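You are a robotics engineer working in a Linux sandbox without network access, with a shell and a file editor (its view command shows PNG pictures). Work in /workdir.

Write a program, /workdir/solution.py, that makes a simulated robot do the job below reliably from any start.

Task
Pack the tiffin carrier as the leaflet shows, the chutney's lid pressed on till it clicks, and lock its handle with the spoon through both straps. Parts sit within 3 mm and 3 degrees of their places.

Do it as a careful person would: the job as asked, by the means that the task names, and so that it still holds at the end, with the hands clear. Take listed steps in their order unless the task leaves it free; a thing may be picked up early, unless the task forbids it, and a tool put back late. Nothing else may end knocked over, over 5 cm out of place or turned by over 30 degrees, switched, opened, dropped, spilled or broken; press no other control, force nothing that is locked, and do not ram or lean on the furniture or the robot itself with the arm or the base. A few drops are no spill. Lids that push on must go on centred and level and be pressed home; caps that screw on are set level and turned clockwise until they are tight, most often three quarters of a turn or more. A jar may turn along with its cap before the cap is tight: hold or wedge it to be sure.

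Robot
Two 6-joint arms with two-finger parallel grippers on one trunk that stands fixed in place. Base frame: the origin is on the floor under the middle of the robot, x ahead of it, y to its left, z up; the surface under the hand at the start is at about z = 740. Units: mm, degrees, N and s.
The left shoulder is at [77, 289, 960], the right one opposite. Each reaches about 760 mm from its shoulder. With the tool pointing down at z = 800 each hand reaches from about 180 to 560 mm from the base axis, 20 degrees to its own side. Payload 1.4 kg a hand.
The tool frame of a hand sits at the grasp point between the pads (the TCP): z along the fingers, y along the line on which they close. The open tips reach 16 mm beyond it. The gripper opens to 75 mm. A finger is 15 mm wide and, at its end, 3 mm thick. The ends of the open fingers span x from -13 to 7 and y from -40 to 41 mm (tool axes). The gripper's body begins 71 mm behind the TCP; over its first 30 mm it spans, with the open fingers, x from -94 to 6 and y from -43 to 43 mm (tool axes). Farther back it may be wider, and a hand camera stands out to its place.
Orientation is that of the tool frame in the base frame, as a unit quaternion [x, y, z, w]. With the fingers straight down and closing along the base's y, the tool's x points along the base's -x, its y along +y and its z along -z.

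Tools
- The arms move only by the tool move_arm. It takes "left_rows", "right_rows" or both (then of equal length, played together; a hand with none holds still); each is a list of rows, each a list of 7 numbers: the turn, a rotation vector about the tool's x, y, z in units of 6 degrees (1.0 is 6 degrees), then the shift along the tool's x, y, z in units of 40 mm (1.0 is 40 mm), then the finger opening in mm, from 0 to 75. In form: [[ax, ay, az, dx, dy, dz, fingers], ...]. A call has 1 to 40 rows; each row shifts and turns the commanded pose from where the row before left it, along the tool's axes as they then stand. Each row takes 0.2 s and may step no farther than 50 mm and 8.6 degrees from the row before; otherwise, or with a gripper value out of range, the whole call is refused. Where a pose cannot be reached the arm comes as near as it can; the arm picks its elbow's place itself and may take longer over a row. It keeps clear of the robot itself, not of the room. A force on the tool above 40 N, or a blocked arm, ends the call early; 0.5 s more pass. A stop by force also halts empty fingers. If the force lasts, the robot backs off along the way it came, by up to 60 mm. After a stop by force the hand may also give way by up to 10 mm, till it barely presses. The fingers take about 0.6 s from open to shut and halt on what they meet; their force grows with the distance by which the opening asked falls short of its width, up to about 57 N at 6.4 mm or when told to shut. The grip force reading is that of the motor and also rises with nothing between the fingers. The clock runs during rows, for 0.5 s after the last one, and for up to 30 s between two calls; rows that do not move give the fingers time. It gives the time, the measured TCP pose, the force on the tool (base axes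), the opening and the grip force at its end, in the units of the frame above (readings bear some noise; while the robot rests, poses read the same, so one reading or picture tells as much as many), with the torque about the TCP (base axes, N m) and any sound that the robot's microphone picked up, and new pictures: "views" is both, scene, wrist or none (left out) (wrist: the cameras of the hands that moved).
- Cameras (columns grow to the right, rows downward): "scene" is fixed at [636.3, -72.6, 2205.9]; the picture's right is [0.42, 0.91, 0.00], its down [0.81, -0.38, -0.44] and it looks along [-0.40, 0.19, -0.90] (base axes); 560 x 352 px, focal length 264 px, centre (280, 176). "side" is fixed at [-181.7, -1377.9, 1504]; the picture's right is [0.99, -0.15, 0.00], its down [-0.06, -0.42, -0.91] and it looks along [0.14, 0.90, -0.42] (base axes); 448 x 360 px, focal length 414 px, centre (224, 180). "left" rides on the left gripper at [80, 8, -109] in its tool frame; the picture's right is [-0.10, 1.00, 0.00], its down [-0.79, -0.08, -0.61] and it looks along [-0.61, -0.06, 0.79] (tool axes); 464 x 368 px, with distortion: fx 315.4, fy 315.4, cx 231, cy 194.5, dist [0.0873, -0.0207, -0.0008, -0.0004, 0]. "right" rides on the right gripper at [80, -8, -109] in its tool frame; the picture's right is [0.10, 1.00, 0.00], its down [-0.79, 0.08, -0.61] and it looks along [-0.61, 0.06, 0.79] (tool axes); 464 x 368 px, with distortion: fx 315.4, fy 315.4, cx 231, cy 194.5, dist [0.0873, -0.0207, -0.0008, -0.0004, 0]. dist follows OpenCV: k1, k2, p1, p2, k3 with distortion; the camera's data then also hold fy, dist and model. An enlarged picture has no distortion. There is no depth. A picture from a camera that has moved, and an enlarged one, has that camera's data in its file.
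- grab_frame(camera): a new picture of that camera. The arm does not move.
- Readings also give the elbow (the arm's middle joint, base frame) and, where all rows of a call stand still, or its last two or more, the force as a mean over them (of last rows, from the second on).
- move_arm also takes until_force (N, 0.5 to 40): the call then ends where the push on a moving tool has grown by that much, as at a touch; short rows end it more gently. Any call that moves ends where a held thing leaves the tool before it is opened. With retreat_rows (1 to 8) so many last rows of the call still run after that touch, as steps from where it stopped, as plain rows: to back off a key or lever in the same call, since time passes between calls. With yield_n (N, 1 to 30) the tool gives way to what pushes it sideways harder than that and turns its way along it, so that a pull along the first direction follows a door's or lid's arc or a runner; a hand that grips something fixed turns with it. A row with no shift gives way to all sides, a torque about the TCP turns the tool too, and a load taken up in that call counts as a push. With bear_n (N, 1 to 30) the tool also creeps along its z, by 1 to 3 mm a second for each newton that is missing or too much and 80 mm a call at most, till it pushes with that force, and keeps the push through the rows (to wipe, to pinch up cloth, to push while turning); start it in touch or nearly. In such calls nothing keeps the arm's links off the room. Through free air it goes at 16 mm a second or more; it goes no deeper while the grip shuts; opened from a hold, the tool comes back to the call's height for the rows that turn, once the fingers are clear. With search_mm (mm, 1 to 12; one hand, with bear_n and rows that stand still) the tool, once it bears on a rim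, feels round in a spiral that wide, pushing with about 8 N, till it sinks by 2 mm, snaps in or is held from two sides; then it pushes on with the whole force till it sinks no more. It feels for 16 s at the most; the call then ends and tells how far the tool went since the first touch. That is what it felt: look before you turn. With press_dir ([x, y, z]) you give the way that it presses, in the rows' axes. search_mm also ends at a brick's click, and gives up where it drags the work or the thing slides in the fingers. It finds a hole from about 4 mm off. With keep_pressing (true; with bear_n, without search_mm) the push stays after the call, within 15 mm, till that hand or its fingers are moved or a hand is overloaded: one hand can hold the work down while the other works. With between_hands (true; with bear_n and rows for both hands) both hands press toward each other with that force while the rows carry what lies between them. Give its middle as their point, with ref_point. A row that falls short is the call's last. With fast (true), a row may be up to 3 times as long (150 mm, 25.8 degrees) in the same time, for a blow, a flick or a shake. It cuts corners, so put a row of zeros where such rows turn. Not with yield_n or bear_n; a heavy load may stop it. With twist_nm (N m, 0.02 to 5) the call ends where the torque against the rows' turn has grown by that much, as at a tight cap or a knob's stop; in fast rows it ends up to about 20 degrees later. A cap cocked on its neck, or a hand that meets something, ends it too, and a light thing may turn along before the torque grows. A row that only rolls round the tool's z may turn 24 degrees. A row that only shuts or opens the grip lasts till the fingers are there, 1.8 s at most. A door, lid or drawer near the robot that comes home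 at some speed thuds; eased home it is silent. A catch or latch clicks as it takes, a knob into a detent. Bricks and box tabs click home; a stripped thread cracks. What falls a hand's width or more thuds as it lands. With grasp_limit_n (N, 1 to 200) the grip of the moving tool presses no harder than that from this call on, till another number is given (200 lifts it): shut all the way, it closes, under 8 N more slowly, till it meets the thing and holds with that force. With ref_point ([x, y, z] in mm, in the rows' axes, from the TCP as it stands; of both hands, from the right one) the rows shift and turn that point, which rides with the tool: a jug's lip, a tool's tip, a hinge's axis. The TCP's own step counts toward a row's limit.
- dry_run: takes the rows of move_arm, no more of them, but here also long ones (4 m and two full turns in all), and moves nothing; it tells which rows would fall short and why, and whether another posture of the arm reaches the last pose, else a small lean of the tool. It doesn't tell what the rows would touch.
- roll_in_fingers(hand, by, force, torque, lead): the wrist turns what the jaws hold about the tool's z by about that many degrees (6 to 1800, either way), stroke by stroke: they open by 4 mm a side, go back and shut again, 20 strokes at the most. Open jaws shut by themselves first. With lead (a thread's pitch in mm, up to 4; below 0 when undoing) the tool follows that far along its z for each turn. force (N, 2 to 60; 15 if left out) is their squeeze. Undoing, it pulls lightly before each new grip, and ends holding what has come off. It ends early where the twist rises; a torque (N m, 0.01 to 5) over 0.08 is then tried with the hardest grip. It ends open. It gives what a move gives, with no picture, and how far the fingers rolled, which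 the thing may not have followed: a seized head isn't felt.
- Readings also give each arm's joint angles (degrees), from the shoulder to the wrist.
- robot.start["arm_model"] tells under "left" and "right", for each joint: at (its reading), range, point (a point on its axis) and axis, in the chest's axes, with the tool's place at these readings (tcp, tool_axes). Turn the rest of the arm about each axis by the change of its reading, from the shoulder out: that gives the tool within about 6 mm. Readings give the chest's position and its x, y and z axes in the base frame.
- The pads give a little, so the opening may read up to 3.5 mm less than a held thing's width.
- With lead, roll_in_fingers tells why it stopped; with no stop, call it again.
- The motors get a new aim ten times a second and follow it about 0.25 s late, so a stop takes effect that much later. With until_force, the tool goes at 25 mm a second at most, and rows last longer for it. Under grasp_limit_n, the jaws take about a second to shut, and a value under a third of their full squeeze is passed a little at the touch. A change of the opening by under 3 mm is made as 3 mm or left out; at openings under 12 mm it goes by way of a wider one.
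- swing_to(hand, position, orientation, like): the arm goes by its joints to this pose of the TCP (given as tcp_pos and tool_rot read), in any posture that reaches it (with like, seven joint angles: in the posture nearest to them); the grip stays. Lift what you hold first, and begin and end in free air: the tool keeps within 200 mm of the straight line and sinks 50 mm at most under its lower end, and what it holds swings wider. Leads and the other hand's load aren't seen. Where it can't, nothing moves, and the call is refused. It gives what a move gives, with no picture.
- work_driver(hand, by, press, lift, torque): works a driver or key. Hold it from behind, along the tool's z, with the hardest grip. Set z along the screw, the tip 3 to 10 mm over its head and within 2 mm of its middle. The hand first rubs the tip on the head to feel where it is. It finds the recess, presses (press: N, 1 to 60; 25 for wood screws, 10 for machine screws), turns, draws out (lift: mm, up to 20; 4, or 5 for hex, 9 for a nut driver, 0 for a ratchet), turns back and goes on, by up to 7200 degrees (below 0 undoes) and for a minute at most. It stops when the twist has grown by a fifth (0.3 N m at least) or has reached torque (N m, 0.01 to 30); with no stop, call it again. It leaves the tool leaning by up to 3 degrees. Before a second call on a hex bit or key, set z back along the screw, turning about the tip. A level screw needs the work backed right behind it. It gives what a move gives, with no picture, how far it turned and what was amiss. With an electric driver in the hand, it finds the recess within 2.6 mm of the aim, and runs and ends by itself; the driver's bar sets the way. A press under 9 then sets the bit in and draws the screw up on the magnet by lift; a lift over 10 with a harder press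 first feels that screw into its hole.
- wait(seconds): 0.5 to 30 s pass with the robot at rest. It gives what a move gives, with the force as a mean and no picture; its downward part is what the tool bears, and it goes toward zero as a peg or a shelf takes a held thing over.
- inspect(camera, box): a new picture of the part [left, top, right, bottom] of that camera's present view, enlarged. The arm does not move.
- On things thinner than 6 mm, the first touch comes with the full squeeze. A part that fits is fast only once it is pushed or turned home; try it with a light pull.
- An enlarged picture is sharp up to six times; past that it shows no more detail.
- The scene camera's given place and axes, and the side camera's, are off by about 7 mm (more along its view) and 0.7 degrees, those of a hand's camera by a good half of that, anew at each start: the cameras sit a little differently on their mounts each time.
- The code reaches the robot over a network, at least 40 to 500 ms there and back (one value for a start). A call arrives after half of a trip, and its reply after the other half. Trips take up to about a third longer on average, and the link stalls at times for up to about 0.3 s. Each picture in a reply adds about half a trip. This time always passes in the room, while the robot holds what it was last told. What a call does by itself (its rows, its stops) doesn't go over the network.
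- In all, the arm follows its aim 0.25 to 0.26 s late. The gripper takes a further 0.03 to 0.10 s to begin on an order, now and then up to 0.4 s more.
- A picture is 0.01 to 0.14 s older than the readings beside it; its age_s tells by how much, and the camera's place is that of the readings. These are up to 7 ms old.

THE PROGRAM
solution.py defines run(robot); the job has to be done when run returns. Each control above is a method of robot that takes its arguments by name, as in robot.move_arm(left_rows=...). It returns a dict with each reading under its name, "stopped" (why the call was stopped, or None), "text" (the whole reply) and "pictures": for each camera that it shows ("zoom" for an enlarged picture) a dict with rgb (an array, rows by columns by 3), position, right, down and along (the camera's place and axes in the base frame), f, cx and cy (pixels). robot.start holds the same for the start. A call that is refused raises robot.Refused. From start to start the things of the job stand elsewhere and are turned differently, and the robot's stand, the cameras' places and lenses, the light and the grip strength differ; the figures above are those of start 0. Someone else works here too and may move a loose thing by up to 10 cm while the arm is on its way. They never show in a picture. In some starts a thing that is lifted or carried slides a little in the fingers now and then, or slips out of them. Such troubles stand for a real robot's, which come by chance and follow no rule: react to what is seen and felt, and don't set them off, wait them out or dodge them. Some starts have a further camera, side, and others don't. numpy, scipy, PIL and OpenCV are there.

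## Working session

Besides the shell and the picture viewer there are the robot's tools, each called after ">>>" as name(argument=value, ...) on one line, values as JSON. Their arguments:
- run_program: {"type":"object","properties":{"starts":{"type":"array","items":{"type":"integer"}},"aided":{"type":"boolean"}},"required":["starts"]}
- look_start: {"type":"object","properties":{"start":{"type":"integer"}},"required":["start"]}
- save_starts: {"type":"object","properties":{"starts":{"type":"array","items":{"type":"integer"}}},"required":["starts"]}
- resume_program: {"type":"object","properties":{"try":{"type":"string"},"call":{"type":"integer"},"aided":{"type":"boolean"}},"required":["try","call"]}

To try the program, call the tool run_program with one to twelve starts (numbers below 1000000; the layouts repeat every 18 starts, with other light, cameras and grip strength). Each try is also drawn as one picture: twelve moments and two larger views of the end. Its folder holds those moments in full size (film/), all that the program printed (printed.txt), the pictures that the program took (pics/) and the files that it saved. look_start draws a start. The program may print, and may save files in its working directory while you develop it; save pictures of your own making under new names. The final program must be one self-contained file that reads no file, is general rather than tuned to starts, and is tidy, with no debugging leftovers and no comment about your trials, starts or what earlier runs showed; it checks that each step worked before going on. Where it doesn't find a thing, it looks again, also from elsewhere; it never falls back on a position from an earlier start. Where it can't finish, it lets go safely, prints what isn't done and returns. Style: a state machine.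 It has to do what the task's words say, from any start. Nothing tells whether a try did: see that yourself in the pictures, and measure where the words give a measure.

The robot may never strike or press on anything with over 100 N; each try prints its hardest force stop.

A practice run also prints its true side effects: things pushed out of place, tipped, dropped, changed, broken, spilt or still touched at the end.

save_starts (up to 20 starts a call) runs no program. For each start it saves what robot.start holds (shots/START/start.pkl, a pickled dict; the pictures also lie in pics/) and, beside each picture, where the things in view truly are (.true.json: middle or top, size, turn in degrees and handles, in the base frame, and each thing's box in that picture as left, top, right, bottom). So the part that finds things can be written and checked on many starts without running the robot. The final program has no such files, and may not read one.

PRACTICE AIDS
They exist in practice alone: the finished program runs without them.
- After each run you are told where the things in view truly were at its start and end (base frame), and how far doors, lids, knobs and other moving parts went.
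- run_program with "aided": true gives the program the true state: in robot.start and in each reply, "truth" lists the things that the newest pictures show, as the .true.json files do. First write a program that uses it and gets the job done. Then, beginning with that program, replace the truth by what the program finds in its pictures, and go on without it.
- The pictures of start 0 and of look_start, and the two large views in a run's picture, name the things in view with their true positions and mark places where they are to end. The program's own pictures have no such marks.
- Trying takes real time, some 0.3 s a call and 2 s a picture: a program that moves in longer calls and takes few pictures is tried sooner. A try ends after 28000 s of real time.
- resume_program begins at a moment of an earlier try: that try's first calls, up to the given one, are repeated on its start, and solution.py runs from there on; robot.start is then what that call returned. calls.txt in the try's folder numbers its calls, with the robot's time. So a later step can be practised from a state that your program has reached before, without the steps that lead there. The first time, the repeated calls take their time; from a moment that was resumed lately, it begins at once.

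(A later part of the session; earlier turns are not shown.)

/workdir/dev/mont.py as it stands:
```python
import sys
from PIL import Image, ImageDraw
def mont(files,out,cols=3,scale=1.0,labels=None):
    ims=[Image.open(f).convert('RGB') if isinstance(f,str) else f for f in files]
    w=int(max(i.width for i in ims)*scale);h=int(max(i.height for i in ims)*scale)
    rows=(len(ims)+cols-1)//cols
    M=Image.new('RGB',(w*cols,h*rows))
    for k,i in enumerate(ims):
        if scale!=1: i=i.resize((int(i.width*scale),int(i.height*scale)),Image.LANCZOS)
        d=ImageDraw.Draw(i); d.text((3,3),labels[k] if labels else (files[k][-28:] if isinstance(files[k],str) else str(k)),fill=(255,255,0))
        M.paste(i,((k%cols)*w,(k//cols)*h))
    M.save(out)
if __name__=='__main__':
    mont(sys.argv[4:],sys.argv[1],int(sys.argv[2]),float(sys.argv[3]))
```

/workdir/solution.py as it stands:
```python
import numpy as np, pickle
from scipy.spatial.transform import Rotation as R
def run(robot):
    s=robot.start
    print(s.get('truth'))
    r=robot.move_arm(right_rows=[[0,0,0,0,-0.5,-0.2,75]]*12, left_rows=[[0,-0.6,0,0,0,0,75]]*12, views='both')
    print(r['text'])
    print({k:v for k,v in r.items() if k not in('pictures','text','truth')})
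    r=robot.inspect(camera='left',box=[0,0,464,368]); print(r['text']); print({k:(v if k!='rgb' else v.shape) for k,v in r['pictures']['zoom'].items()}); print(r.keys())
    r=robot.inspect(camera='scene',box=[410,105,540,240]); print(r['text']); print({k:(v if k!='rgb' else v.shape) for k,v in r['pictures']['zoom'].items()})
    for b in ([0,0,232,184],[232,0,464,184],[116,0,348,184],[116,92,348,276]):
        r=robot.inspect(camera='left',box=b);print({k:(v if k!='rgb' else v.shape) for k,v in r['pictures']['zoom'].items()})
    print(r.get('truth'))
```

View /workdir/dev/m1.png

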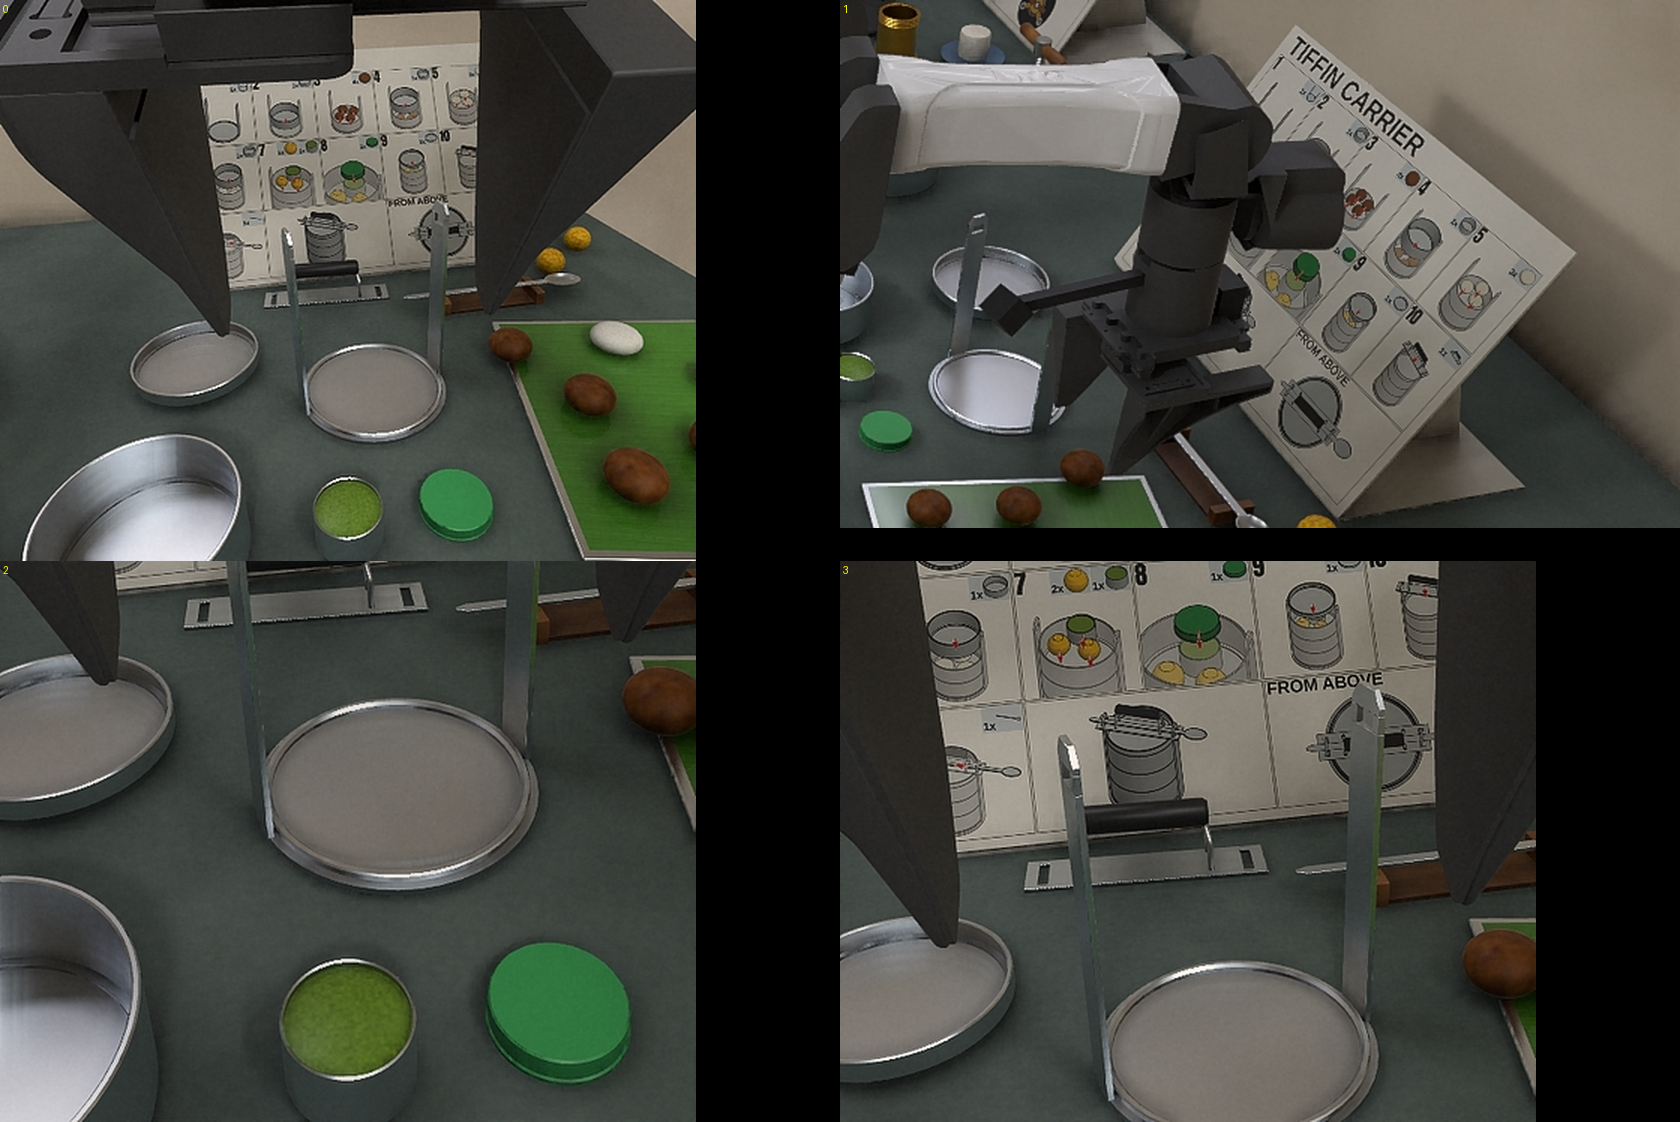

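```bash
cd /workdir && mkdir -p src && cat > dev/base0.py <<'E'
import pickle, time
import cv2
import numpy as np
from scipy.spatial.transform import Rotation as Rot

def unit(v):
    v = np.asarray(v, float)
    return v / np.linalg.norm(v)

def rotvec(v):
    return cv2.Rodrigues(np.asarray(v, float).reshape(3))[0]

def logrot(R):
    return Rot.from_matrix(R).as_rotvec()

def pose(R=None, p=None):
    T = np.eye(4)
    if R is not None: T[:3, :3] = R
    if p is not None: T[:3, 3] = p
    return T

def inv(T):
    return pose(T[:3, :3].T, -T[:3, :3].T @ T[:3, 3])

def rx(d): return rotvec([np.radians(d), 0, 0])
def ry(d): return rotvec([0, np.radians(d), 0])
def rz(d): return rotvec([0, 0, np.radians(d)])
DOWN = np.diag([-1.0, 1.0, -1.0])
def tool(yaw=0, pitch=0, roll=0):
    """yaw: heading of the hand; pitch: fingers lean toward the heading; roll about the heading."""
    return rz(yaw) @ rx(roll) @ ry(-pitch) @ DOWN

class Kin:
    def __init__(s, model, chest_p, chest_R):
        use = [0, 1, 3, 4, 5, 6]
        s.at = np.array(model['at'])[use]
        s.range = np.array(model['range'])[use]
        s.point = (np.array(model['point'])[use]) @ chest_R.T + chest_p
        s.axis = np.array([unit(a) for a in np.array(model['axis'])[use]]) @ chest_R.T
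        R = Rot.from_matrix(chest_R @ np.array(model['tool_axes']).T).as_matrix()
        s.T0 = pose(R, chest_R @ model['tcp'] + chest_p)
    def fk(s, q, full=False):
        T = np.eye(4); P = []; A = []
        for i in range(6):
            P.append(T[:3, :3] @ s.point[i] + T[:3, 3]); A.append(T[:3, :3] @ s.axis[i])
            R = rotvec(s.axis[i] * np.radians(q[i] - s.at[i]))
            T = T @ pose(R, s.point[i] - R @ s.point[i])
        T = T @ s.T0
        return (T, np.array(P), np.array(A)) if full else T
    def ik(s, T, q0=None):
        q = np.array(s.at if q0 is None else q0, float)
        for _ in range(60):
            F, P, A = s.fk(q, True)
            e = np.r_[T[:3, 3] - F[:3, 3], 200 * logrot(T[:3, :3] @ F[:3, :3].T)]
            if np.linalg.norm(e) < 0.01: return q
            J = np.vstack([np.cross(A, F[:3, 3] - P).T, 200 * A.T])
            dq = np.degrees(np.linalg.solve(J.T @ J + 4 * np.eye(6), J.T @ e))
            q = np.clip(q + dq * min(1, 20 / np.abs(dq).max()), s.range[:, 0] + 1, s.range[:, 1] - 1)
        return None

class Bot:
    def __init__(s, robot):
        s.r = robot; s.last = st = robot.start
        s.model = st.get('arm_model')
        if s.model:
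            s.kin = {h: Kin(s.model[h], np.array([0,0,960.]), np.eye(3)) for h in ('left', 'right')}
        s.cmd = {h: s.read(h) for h in ('left', 'right')}
        s.open = {h: min(75, st[h + '_gripper_width']) for h in ('left', 'right')}
        s.log = []
    def read(s, h):
        return pose(Rot.from_quat(s.last[h + '_tool_rot']).as_matrix(), s.last[h + '_tcp_pos'])
    def q(s, h):
        return np.array(s.last[h + '_joint angles'])[[0, 1, 3, 4, 5, 6]]
    def rows(s, h, Ts, step=40, astep=8):
        cur = s.cmd[h]; rows = []
        for T in Ts:
            A = cur; w = logrot(A[:3, :3].T @ T[:3, :3]); d = T[:3, 3] - A[:3, 3]
            n = max(1, int(np.ceil(max(np.linalg.norm(d) / step, np.degrees(np.linalg.norm(w)) / astep))))
            for k in range(1, n + 1):
                N = pose(A[:3, :3] @ rotvec(w * k / n), A[:3, 3] + d * k / n)
                D = inv(cur) @ N
                rows.append([float(x) for x in np.r_[np.degrees(logrot(D[:3, :3])) / 6, D[:3, 3] / 40, s.open[h]]])
                cur = N
        return rows
    def go(s, h, *Ts, step=40, still=0, **kw):
        rows = s.rows(h, Ts, step) + [[0]*6+[s.open[h]]]*still
        for i in range(0, len(rows), 40):
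            s.last = s.r.move_arm(**{h + '_rows': rows[i:i + 40]}, **kw)
        s.cmd[h] = Ts[-1]
        s.report(h)
        return s.last
    def grip(s, h, w, **kw):
        s.open[h] = w
        s.last = s.r.move_arm(**{h + '_rows': [[0]*6+[w]]}, **kw)
        s.report(h)
    def report(s, h):
        M = s.read(h); T = s.cmd[h]; l = s.last
        extra = {k: v for k, v in l.items() if not k.startswith(('left_', 'right_', 'chest', 'left j', 'right j')) and k not in ('text', 'pictures', 'truth', 'time') and v is not None}
        print(l['time'], h, 'cmd', T[:3, 3].round(1), 'err', (M[:3, 3] - T[:3, 3]).round(1), np.degrees(logrot(M[:3, :3] @ T[:3, :3].T)).round(1), 'F', l[h + '_force'], 'w', l[h + '_gripper_width'], l[h+'_finger_force'], 'q', s.q(h), extra or '')
    def snap(s, h, box=None, tag=None):
        r = s.r.grab_frame(camera=h) if box is None else s.r.inspect(camera=h, box=[int(b) for b in box])
        p = dict(list(r['pictures'].values())[0])
        p.update(cam=h, tag=tag, box=box, reading={k: v for k, v in s.last.items() if k not in ('pictures', 'text')}, truth=r.get('truth'), cmd=dict(s.cmd))
        s.log.append(p)
        return p
    def save(s):
        pickle.dump(dict(model=s.model, log=s.log), open('log.pkl', 'wb'))
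E
cat > dev/e1.py <<'E'
def run(robot):
    b=Bot(robot)
    for i in range(3):
        b.go('left', b.cmd['left'])
    b.go('right', pose(tool(0,20),[350,-400,1000]))
    b.go('left', pose(tool(-5,30),[400,60,1050]))
    for i in range(3):
        b.go('left', b.cmd['left'])
    b.go('left', pose(tool(-5,45),[560,0,1070]))
    b.snap('left')
    for j in range(3):
        for i in range(4):
            b.snap('left',[70+i*80,j*65,70+i*80+100,j*65+80])
    b.save()
E
cat dev/base0.py dev/e1.py > solution.py
```

```text
(no output)
```

>>> run_program(starts=[12], aided=true)

```text
start 12: the program ran to its end; ended at 12 s after 22 calls; force stops 0; side effects: none; picture: runs/003_start12/film.png
truly, at the start (base frame, mm): carrier frame middle [490.0, 10.0, 824.0], turned -77.0 degrees; tiffin tin middle [360.0, 174.0, 763.0], turned 84.0 degrees; tiffin tin middle [340.0, 334.0, 763.0], turned 94.0 degrees; tiffin tin middle [540.0, 418.0, 763.0], turned -31.0 degrees; shallow tiffin lid middle [556.0, 171.0, 748.0], turned -81.0 degrees; fried paddu dumpling middle [352.0, -145.0, 757.0], turned -96.0 degrees; fried paddu dumpling middle [508.0, -128.0, 757.0], turned -81.0 degrees; fried paddu dumpling middle [366.0, -222.0, 757.0], turned -103.0 degrees; fried paddu dumpling middle [430.0, -161.0, 757.0], turned 15.0 degrees; small idli middle [514.0, -396.0, 753.0], turned 135.0 degrees; small idli middle [431.0, -288.0, 754.0], turned -6.0 degrees; small idli middle [501.0, -233.0, 754.0], turned -83.0 degrees; boondi laddu middle [667.0, -255.0, 755.0], turned 119.0 degrees; boondi laddu middle [723.0, -325.0, 755.0], turned 136.0 degrees; chutney cup middle [355.0, 50.0, 754.0], turned 86.0 degrees; carrier handle middle [666.0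, 33.0, 763.0], turned 86.0 degrees
truly, at the end (base frame, mm): carrier frame middle [490.0, 10.0, 824.0], turned -77.0 degrees; tiffin tin middle [360.0, 174.0, 763.0], turned 84.0 degrees; tiffin tin middle [340.0, 334.0, 763.0], turned 94.0 degrees; tiffin tin middle [540.0, 418.0, 763.0], turned -31.0 degrees; shallow tiffin lid middle [556.0, 171.0, 748.0], turned -81.0 degrees; fried paddu dumpling middle [352.0, -145.0, 757.0], turned -96.0 degrees; fried paddu dumpling middle [508.0, -128.0, 757.0], turned -81.0 degrees; fried paddu dumpling middle [366.0, -222.0, 757.0], turned -103.0 degrees; fried paddu dumpling middle [430.0, -161.0, 757.0], turned 15.0 degrees; small idli middle [514.0, -396.0, 753.0], turned 135.0 degrees; small idli middle [431.0, -288.0, 754.0], turned -6.0 degrees; small idli middle [501.0, -233.0, 754.0], turned -83.0 degrees; boondi laddu middle [667.0, -255.0, 755.0], turned 119.0 degrees; boondi laddu middle [723.0, -325.0, 755.0], turned 136.0 degrees; chutney cup middle [355.0, 50.0, 754.0], turned 86.0 degrees; carrier handle middle [666.0, 33.0, 763.0], turned 86.0 degrees
0.8 left cmd [266.8  55.  974.9] err [0.1 0.1 0. ] [ 0.   0.1 -0. ] F [0.6, -0.4, -0.4] w 75.0 0.0 q [44.2 17.  86.2 76.5 89.6 44. ] 
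1.7 left cmd [266.8  55.  974.9] err [0.1 0.1 0. ] [ 0.   0.1 -0. ] F [0.7, -0.3, 0.8] w 75.0 0.0 q [44.2 17.  86.2 76.5 89.6 44. ] 
2.5 left cmd [266.8  55.  974.9] err [0.1 0.1 0. ] [ 0.   0.1 -0. ] F [0.1, 0.4, 0.3] w 75.0 0.1 q [44.2 17.  86.2 76.5 89.6 44. ] 
4.2 right cmd [ 350. -400. 1000.] err [-1.7  1.4 -1.2] [ 0.1  1.2 -0.1] F [2.1, 0.5, -0.1] w 75.0 0.0 q [-19.7  -0.2 100.1  62.3  83.7 -18.6] 
5.6 left cmd [ 400.   60. 1050.] err [-6.2 -0.9 -0.8] [-0.1  0.9  0.1] F [-5.7, 3.7, -4.4] w 75.0 0.1 q [ 39.1  18.3  68.7  68.2 105.8  30.8] 
6.5 left cmd [ 400.   60. 1050.] err [-6.1 -0.8 -0.6] [-0.1  0.8  0.1] F [-4.7, 3.2, -2.7] w 75.0 0.1 q [ 39.1  18.3  68.7  68.1 105.8  30.7] 
7.3 left cmd [ 400.   60. 1050.] err [-6.1 -0.8 -0.6] [-0.1  0.8  0.1] F [-3.4, 2.2, -3.9] w 75.0 0.0 q [ 39.1  18.3  68.7  68.1 105.8  30.7] 
8.2 left cmd [ 400.   60. 1050.] err [-6.1 -0.8 -0.6] [-0.1  0.8  0.1] F [-3.2, 2.5, -2.6] w 75.0 0.1 q [ 39.1  18.3  68.7  68.1 105.8  30.7] 
9.6 left cmd [ 560.    0. 1070.] err [-47.3  12.6   3.7] [-1.   3.1 -0.2] F [-3.3, 2.0, -1.1] w 75.0 0.1 q [ 36.4  48.8  18.2  75.1 109.5  25. ] {'left hand out of reach, approached as far as the arm can': "row 4 (row 4: the arm can't take that pose from this posture; short by 13.0 mm and 1.0 degrees)"}
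```

```bash
cd /workdir; ls runs/003_start12 runs/003_start12/pics | tr '\n' ' '; python3 - <<'E'
import sys,glob; sys.path.insert(0,'dev')
from mont import mont
from PIL import Image
d='runs/003_start12/pics/'
ims=[Image.open(f) for f in sorted(glob.glob(d+'*zoom.png'))][::-1]
ims=[i.rotate(180) if i.width==464 else i for i in ims]
mont(ims,'dev/m1.png',4,1)
E
```

```text
runs/003_start12: calls.txt film film.png log.pkl pics printed.txt solution.py  runs/003_start12/pics: 000_left.json 000_left.png 000_right.json 000_right.png 000_scene.json 000_scene.png 000_side.json 000_side.png 011_left.json 011_left.png 012_zoom.json 012_zoom.png 013_zoom.json 013_zoom.png 014_zoom.json 014_zoom.png 015_zoom.json 015_zoom.png 016_zoom.json 016_zoom.png 018_zoom.json 018_zoom.png 019_zoom.json 019_zoom.png 020_zoom.json 020_zoom.png 021_zoom.json 021_zoom.png 022_zoom.json 022_zoom.png 023_zoom.json 023_zoom.png 024_zoom.json 024_zoom.png 
```

View /workdir/dev/m1.png

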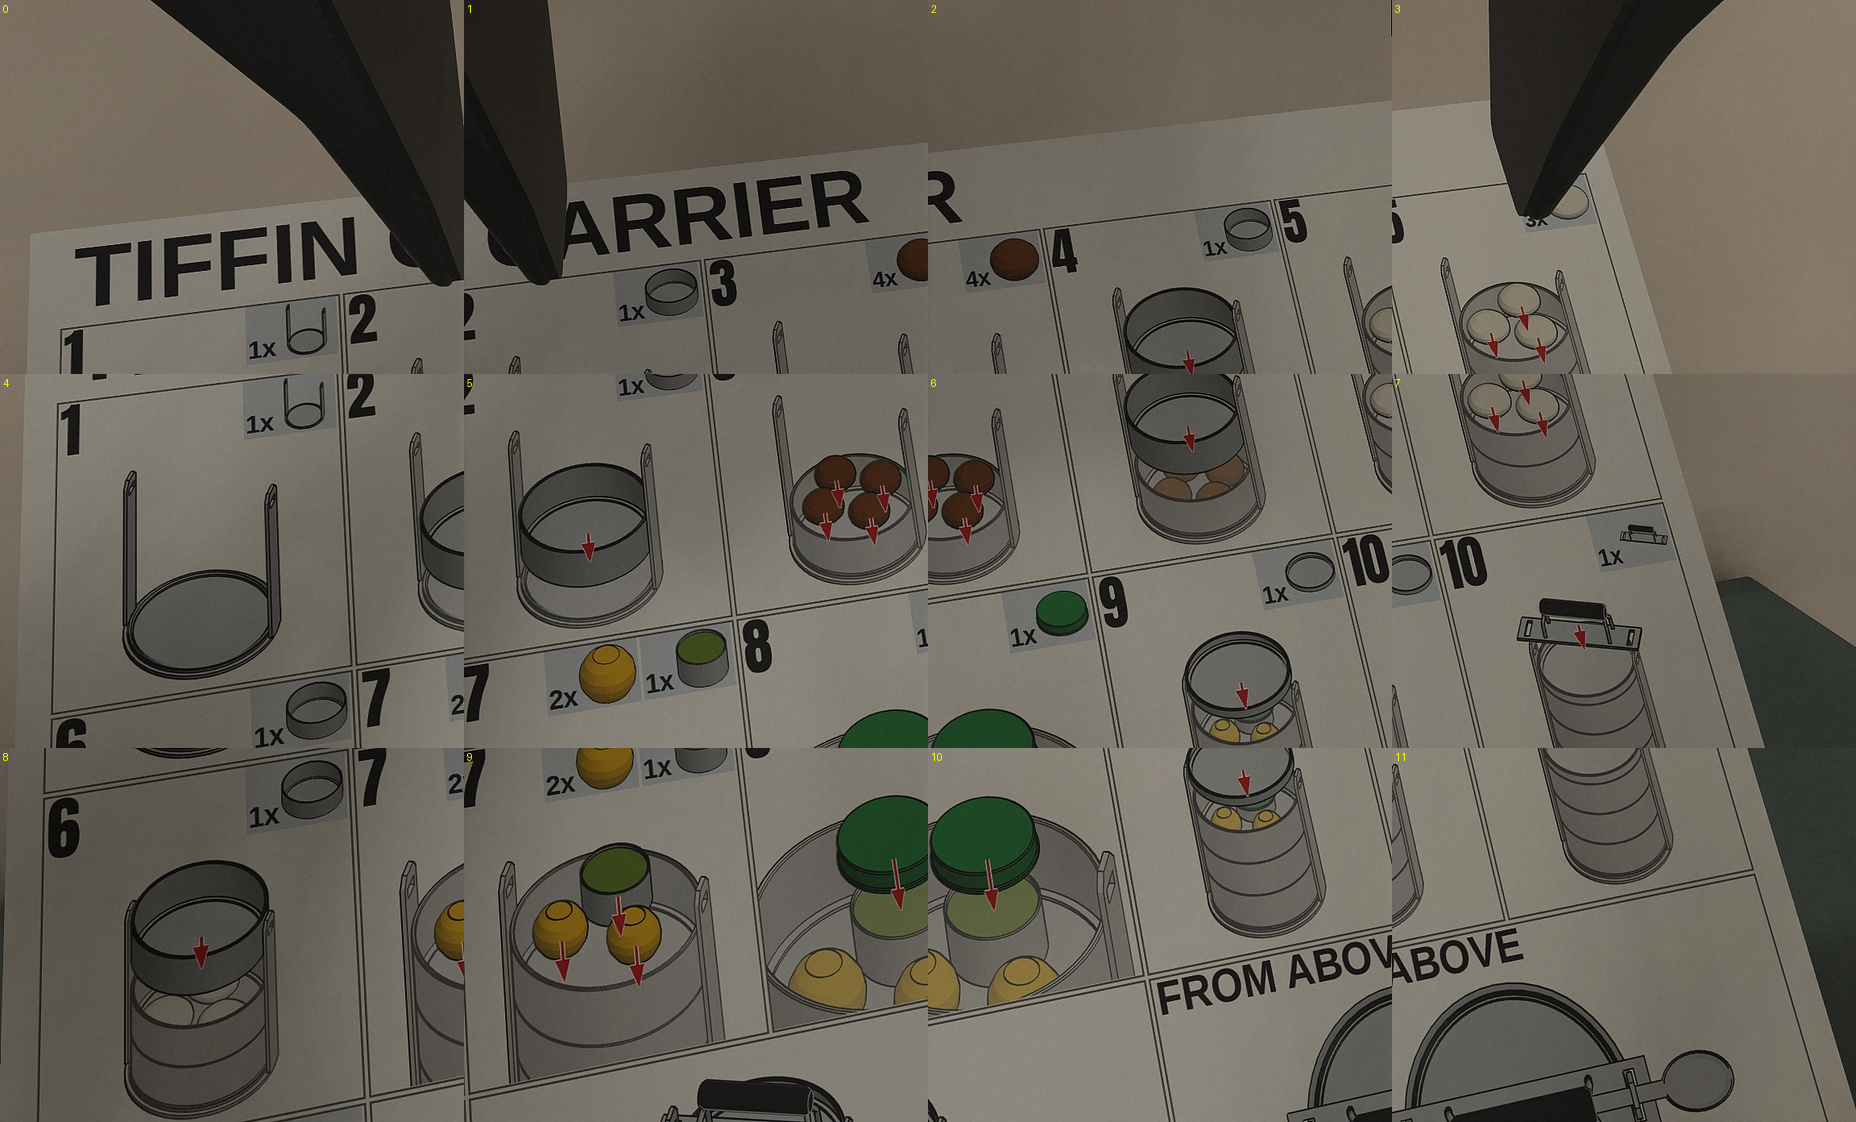

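```bash
cd /workdir && cat > dev/e1.py <<'E'
def run(robot):
    b=Bot(robot)
    b.go('right', pose(tool(0,20),[350,-400,1000]))
    b.go('left', pose(tool(-5,30),[400,60,1050]))
    b.go('left', pose(tool(-5,45),[500,0,1060]))
    b.snap('left')
    for j in range(6):
        for i in range(6):
            b.snap('left',[50+i*66,-30+j*48,50+i*66+78,-30+j*48+62] if j else [50+i*66,0,50+i*66+78,62])
    b.go('left', pose(tool(-5,45),[540,0,980]))
    b.snap('left')
    for j in range(3):
        for i in range(5):
            b.snap('left',[50+i*76,j*60,50+i*76+90,j*60+72])
    b.save()
E
cat dev/base0.py dev/e1.py > solution.py
```

```text
(no output)
```

>>> run_program(starts=[12])

```text
start 12: the program ran to its end; ended at 17 s after 57 calls; force stops 0; side effects: none; picture: runs/004_start12/film.png
truly, at the start (base frame, mm): carrier frame middle [490.0, 10.0, 824.0], turned -77.0 degrees; tiffin tin middle [360.0, 174.0, 763.0], turned 84.0 degrees; tiffin tin middle [340.0, 334.0, 763.0], turned 94.0 degrees; tiffin tin middle [540.0, 418.0, 763.0], turned -31.0 degrees; shallow tiffin lid middle [556.0, 171.0, 748.0], turned -81.0 degrees; fried paddu dumpling middle [352.0, -145.0, 757.0], turned -96.0 degrees; fried paddu dumpling middle [508.0, -128.0, 757.0], turned -81.0 degrees; fried paddu dumpling middle [366.0, -222.0, 757.0], turned -103.0 degrees; fried paddu dumpling middle [430.0, -161.0, 757.0], turned 15.0 degrees; small idli middle [514.0, -396.0, 753.0], turned 135.0 degrees; small idli middle [431.0, -288.0, 754.0], turned -6.0 degrees; small idli middle [501.0, -233.0, 754.0], turned -83.0 degrees; boondi laddu middle [667.0, -255.0, 755.0], turned 119.0 degrees; boondi laddu middle [723.0, -325.0, 755.0],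 turned 136.0 degrees; chutney cup middle [355.0, 50.0, 754.0], turned 86.0 degrees; carrier handle middle [666.0, 33.0, 763.0], turned 86.0 degrees
truly, at the end (base frame, mm): carrier frame middle [490.0, 10.0, 824.0], turned -77.0 degrees; tiffin tin middle [360.0, 174.0, 763.0], turned 84.0 degrees; tiffin tin middle [340.0, 334.0, 763.0], turned 94.0 degrees; tiffin tin middle [540.0, 418.0, 763.0], turned -31.0 degrees; shallow tiffin lid middle [556.0, 171.0, 748.0], turned -81.0 degrees; fried paddu dumpling middle [352.0, -145.0, 757.0], turned -96.0 degrees; fried paddu dumpling middle [508.0, -128.0, 757.0], turned -81.0 degrees; fried paddu dumpling middle [366.0, -222.0, 757.0], turned -103.0 degrees; fried paddu dumpling middle [430.0, -161.0, 757.0], turned 15.0 degrees; small idli middle [514.0, -396.0, 753.0], turned 135.0 degrees; small idli middle [431.0, -288.0, 754.0], turned -6.0 degrees; small idli middle [501.0, -233.0, 754.0], turned -83.0 degrees; boondi laddu middle [667.0, -255.0, 755.0], turned 119.0 degrees; boondi laddu middle [723.0, -325.0, 755.0], turned 136.0 degrees; chutney cup middle [355.0, 50.0, 754.0], turned 86.0 degrees; carrier handle middle [666.0, 33.0, 763.0], turned 86.0 degrees
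1.7 right cmd [ 350. -400. 1000.] err [ 0.9  2.5 -1.4] [ 0.   0.9 -0.1] F [4.6, -0.7, 2.6] w 75.0 0.0 q [-19.4   0.1  99.9  61.9  83.8 -18.3] 
3.1 left cmd [ 400.   60. 1050.] err [-5.1 -0.5 -0.6] [-0.1  0.8 -0.4] F [-4.2, 3.0, -4.0] w 75.0 0.0 q [ 39.   18.2  68.9  67.8 105.7  30.2] 
4.4 left cmd [ 500.    0. 1060.] err [-3.3  2.9  0.8] [-0.2  0.6  0.3] F [0.2, 0.4, 0.2] w 75.0 0.0 q [ 39.5  36.2  45.5  59.4 113.5  26.6] 
13.3 left cmd [540.   0. 980.] err [-2.2 -0.7  9. ] [-0.2 -0.6  0.4] F [-3.2, 1.9, -0.2] w 75.0 0.1 q [ 36.9  39.8  57.1  42.2 112.3  24. ]
```

```bash
cd /workdir; cat > dev/stitch.py <<'E'
import pickle,cv2,numpy as np
L=pickle.load(open('runs/004_start12/log.pkl','rb'))['log']
def st(ps,name):
    F=1900;W,H=2700,1500;cx,cy=1350,1250
    M=np.zeros((H,W,3),np.float32);Wt=np.zeros((H,W,1),np.float32)
    for p in ps:
        s=F/p['f']; A=np.array([[s,0,cx-s*p['cx']],[0,s,cy-s*p['cy']]])
        w=np.zeros(p['rgb'].shape[:2],np.float32);w[3:-3,3:-3]=1
        ww=cv2.warpAffine(w,A,(W,H))[...,None]
        M=M*(1-ww)+ww*cv2.warpAffine(p['rgb'].astype(np.float32),A,(W,H))
    M=np.clip(M*1.9,0,255).astype(np.uint8)[::-1,::-1,::-1]
    cv2.imwrite(name,M)
    cv2.imwrite(name.replace('.png','s.png'),cv2.resize(M,None,fx=.66,fy=.66,interpolation=cv2.INTER_AREA))
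st(L[1:37],'dev/leafA.png');st(L[38:],'dev/leafB.png')
E
python3 dev/stitch.py
```

```text
(no output)
```

View /workdir/dev/leafBs.png

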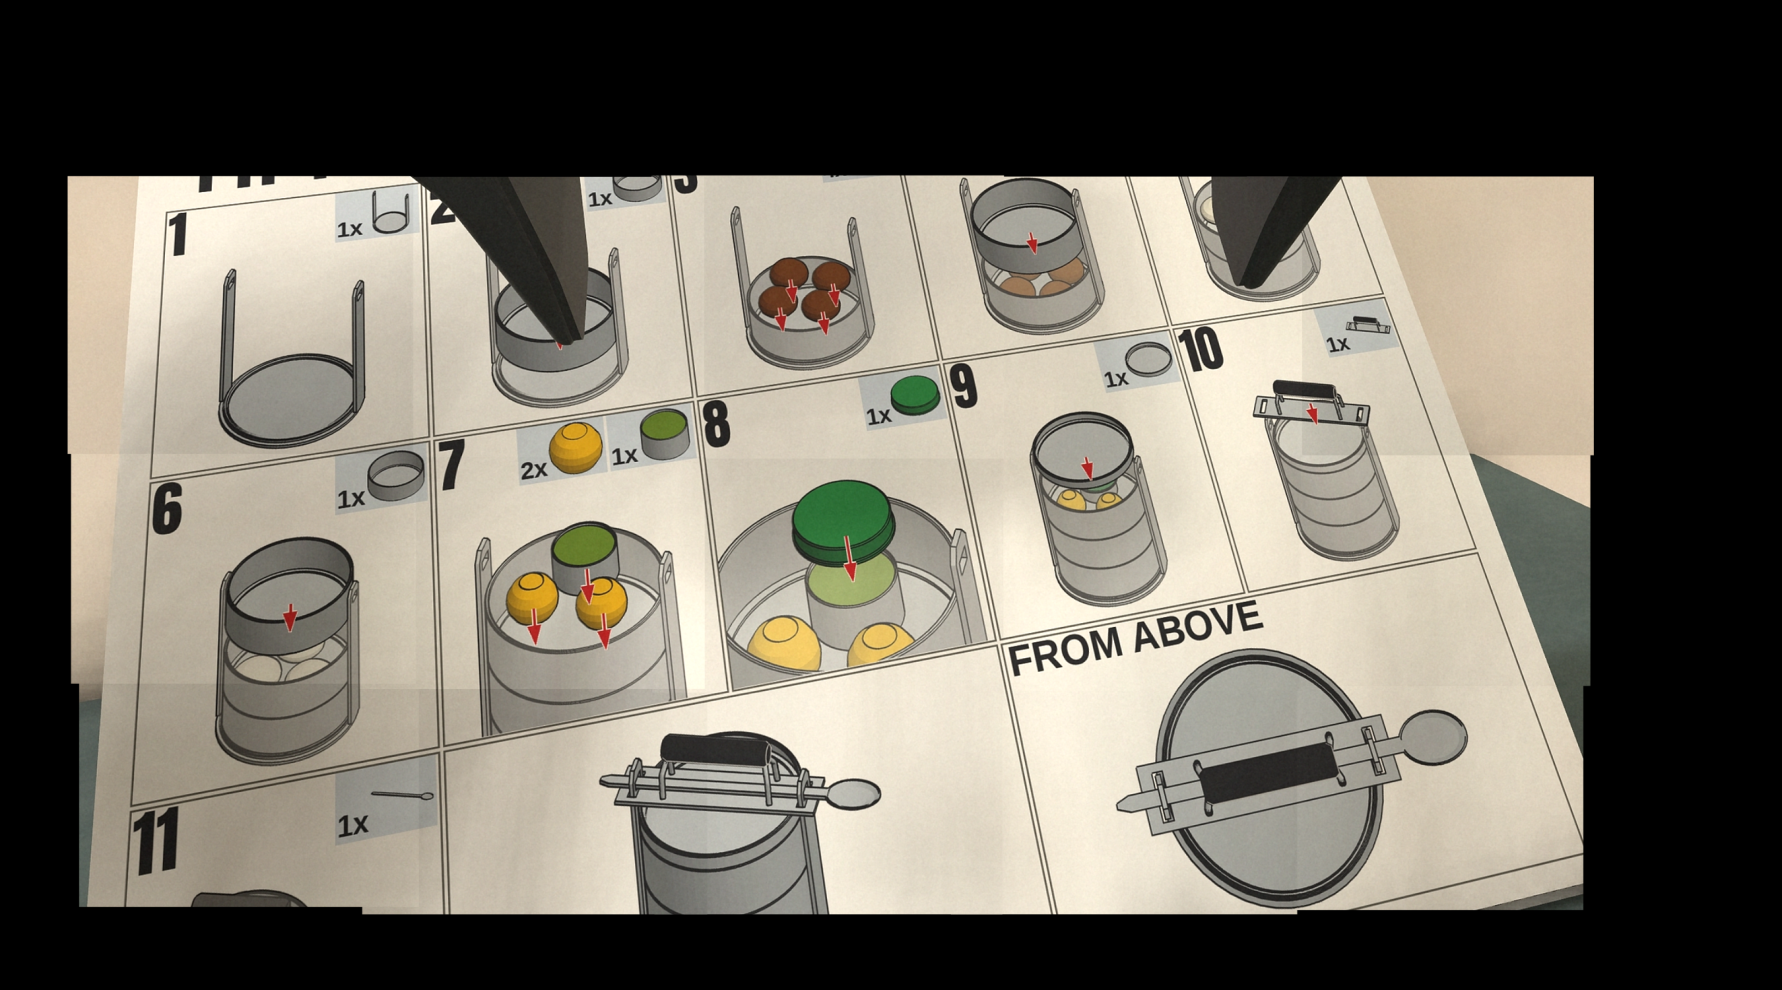

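```bash
cd /workdir && python3 -c "
import cv2
M=cv2.imread('dev/leafA.png');cv2.imwrite('dev/m1.png',cv2.resize(M,None,fx=.5,fy=.5,interpolation=cv2.INTER_AREA))"
```

```text
(no output)
```

View /workdir/dev/m1.png

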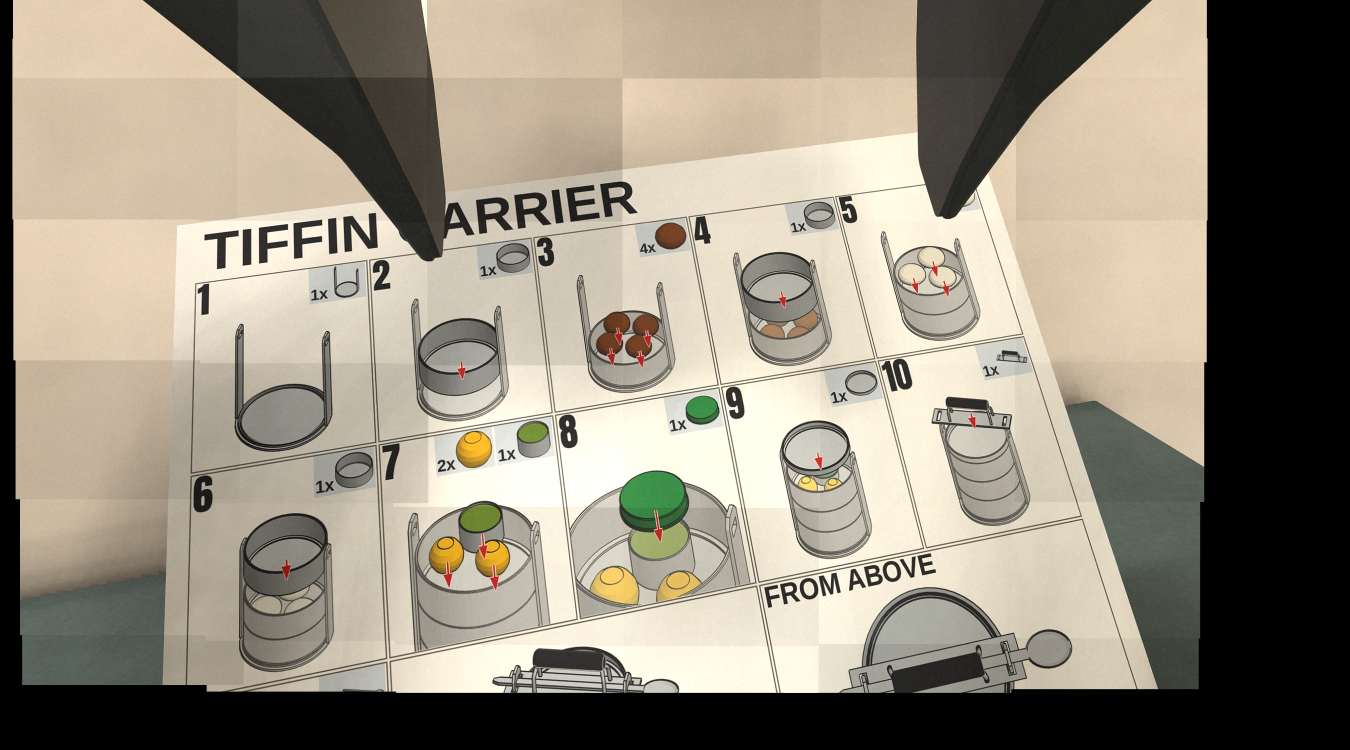

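```bash
cd /workdir && cat > dev/rect.py <<'E'
import cv2,numpy as np
M=cv2.imread('dev/leafB.png')
src=np.array([[150,483],[1385,297],[1476,548],[131,805]],np.float32)/.66
H=cv2.getPerspectiveTransform(np.array([[0,0],[1,0],[1,1],[0,1]],np.float32),src)
K=np.array([[1900,0,2699-1350],[0,1900,1499-1250],[0,0,1.]])
A=np.linalg.inv(K)@H
a,b=np.linalg.norm(A[:,0]),np.linalg.norm(A[:,1]);print(a/b,A[:,0]@A[:,1]/a/b)
W=3000;h=W*b/a
S=np.array([[1/W,0,-20/W],[0,1/h,-1.02],[0,0,1]])
R=cv2.warpPerspective(M,H@S,(W+40,int(3.1*h)),flags=cv2.WARP_INVERSE_MAP|cv2.INTER_CUBIC)
cv2.imwrite('dev/leafR.png',R);print(R.shape)
h=int(h)
cv2.imwrite('dev/m1.png',cv2.resize(R[2*h+20:,800:2900],None,fx=.85,fy=.85))
cv2.imwrite('dev/m2.png',np.hstack([R[20:h+20,1220:1820],R[20:h+20,2420:3020],R[h+20:2*h+20,620:1220]]))
E
python3 dev/rect.py
```

```text
4.6499509177255565 0.00018954019571591413
(2000, 3040, 3)
```

View /workdir/dev/m1.png

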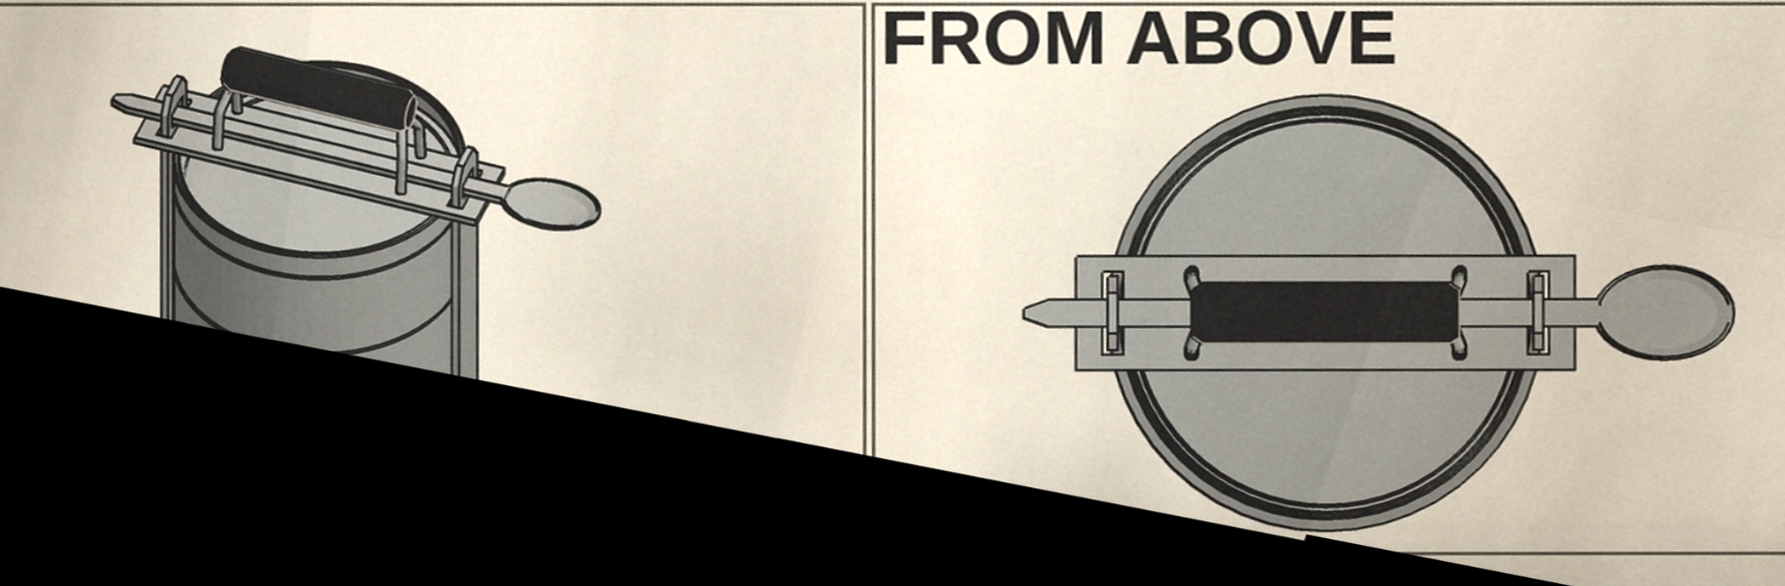

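View /workdir/dev/m2.png

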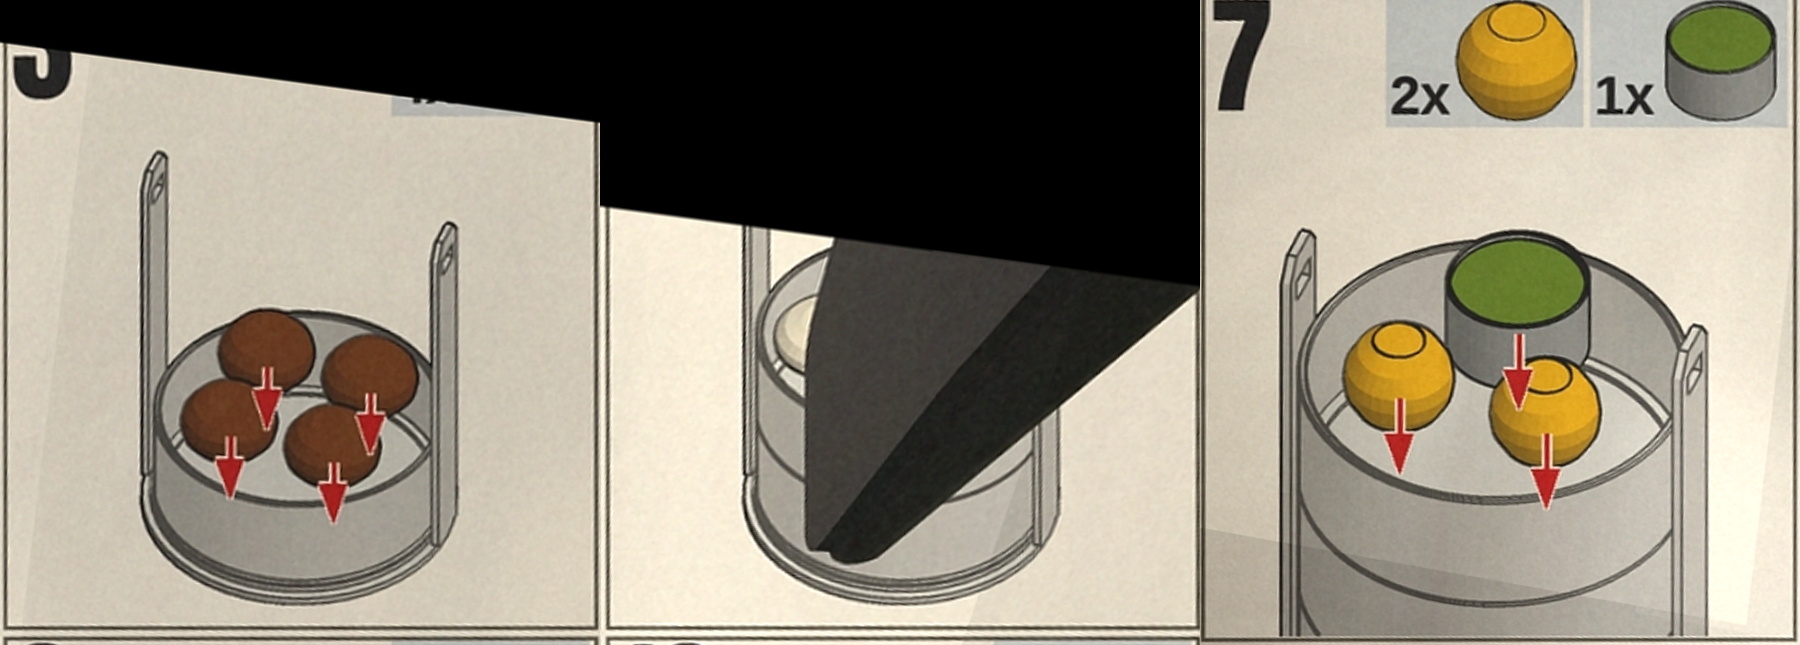

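```bash
cd /workdir
cat > dev/e2.py <<'E'
def jpath(b,h,q1):
    k=b.kin[h]; q0=k.ik(b.cmd[h],b.q(h))
    if q0 is None: q0=b.q(h)
    n=int(np.abs(q1-q0).max()/4)+1
    return [k.fk(q0+(q1-q0)*i/n) for i in range(1,n+1)]
def jgo(b,h,q):
    r=b.go(h,*jpath(b,h,np.array(q,float)),still=1)
    if any('out of reach' in k for k in r) or r['stopped']: b.cmd[h]=b.read(h)
def run(robot):
    b=Bot(robot); rng=np.random.default_rng(1)
    park=np.array([-25,-10,90,60,90,0.])
    for h in ('left','right'): jgo(b,h,park)
    for h,sg in (('left',1),('right',-1)):
        k=b.kin[h]; n=0
        while n<70:
            p=[rng.uniform(230,560),sg*rng.uniform(-80,400),rng.uniform(960,1100)]
            head=np.degrees(np.arctan2(-p[1],800-p[0]))
            T=pose(tool(head+rng.uniform(-45,45),rng.uniform(0,55),rng.uniform(-20,20)),p)
            q=k.ik(T)
            if q is None or q[2]<25 or np.min(np.minimum(q-k.range[:,0],k.range[:,1]-q))<4: continue
            if min(P[2,3] for P in jpath(b,h,q))<955: continue
            jgo(b,h,q); b.snap(h,tag='r'); n+=1
            if n%14==0:
                for sgn in (1,-1,1,-1):
                    jgo(b,h,q+sgn*np.array([3,-2.5,3,3,3,3])); jgo(b,h,q); b.snap(h,tag='h%d'%sgn)
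        jgo(b,h,park)
    b.save()
E
cat dev/base0.py dev/e2.py > solution.py
```

```text
(no output)
```

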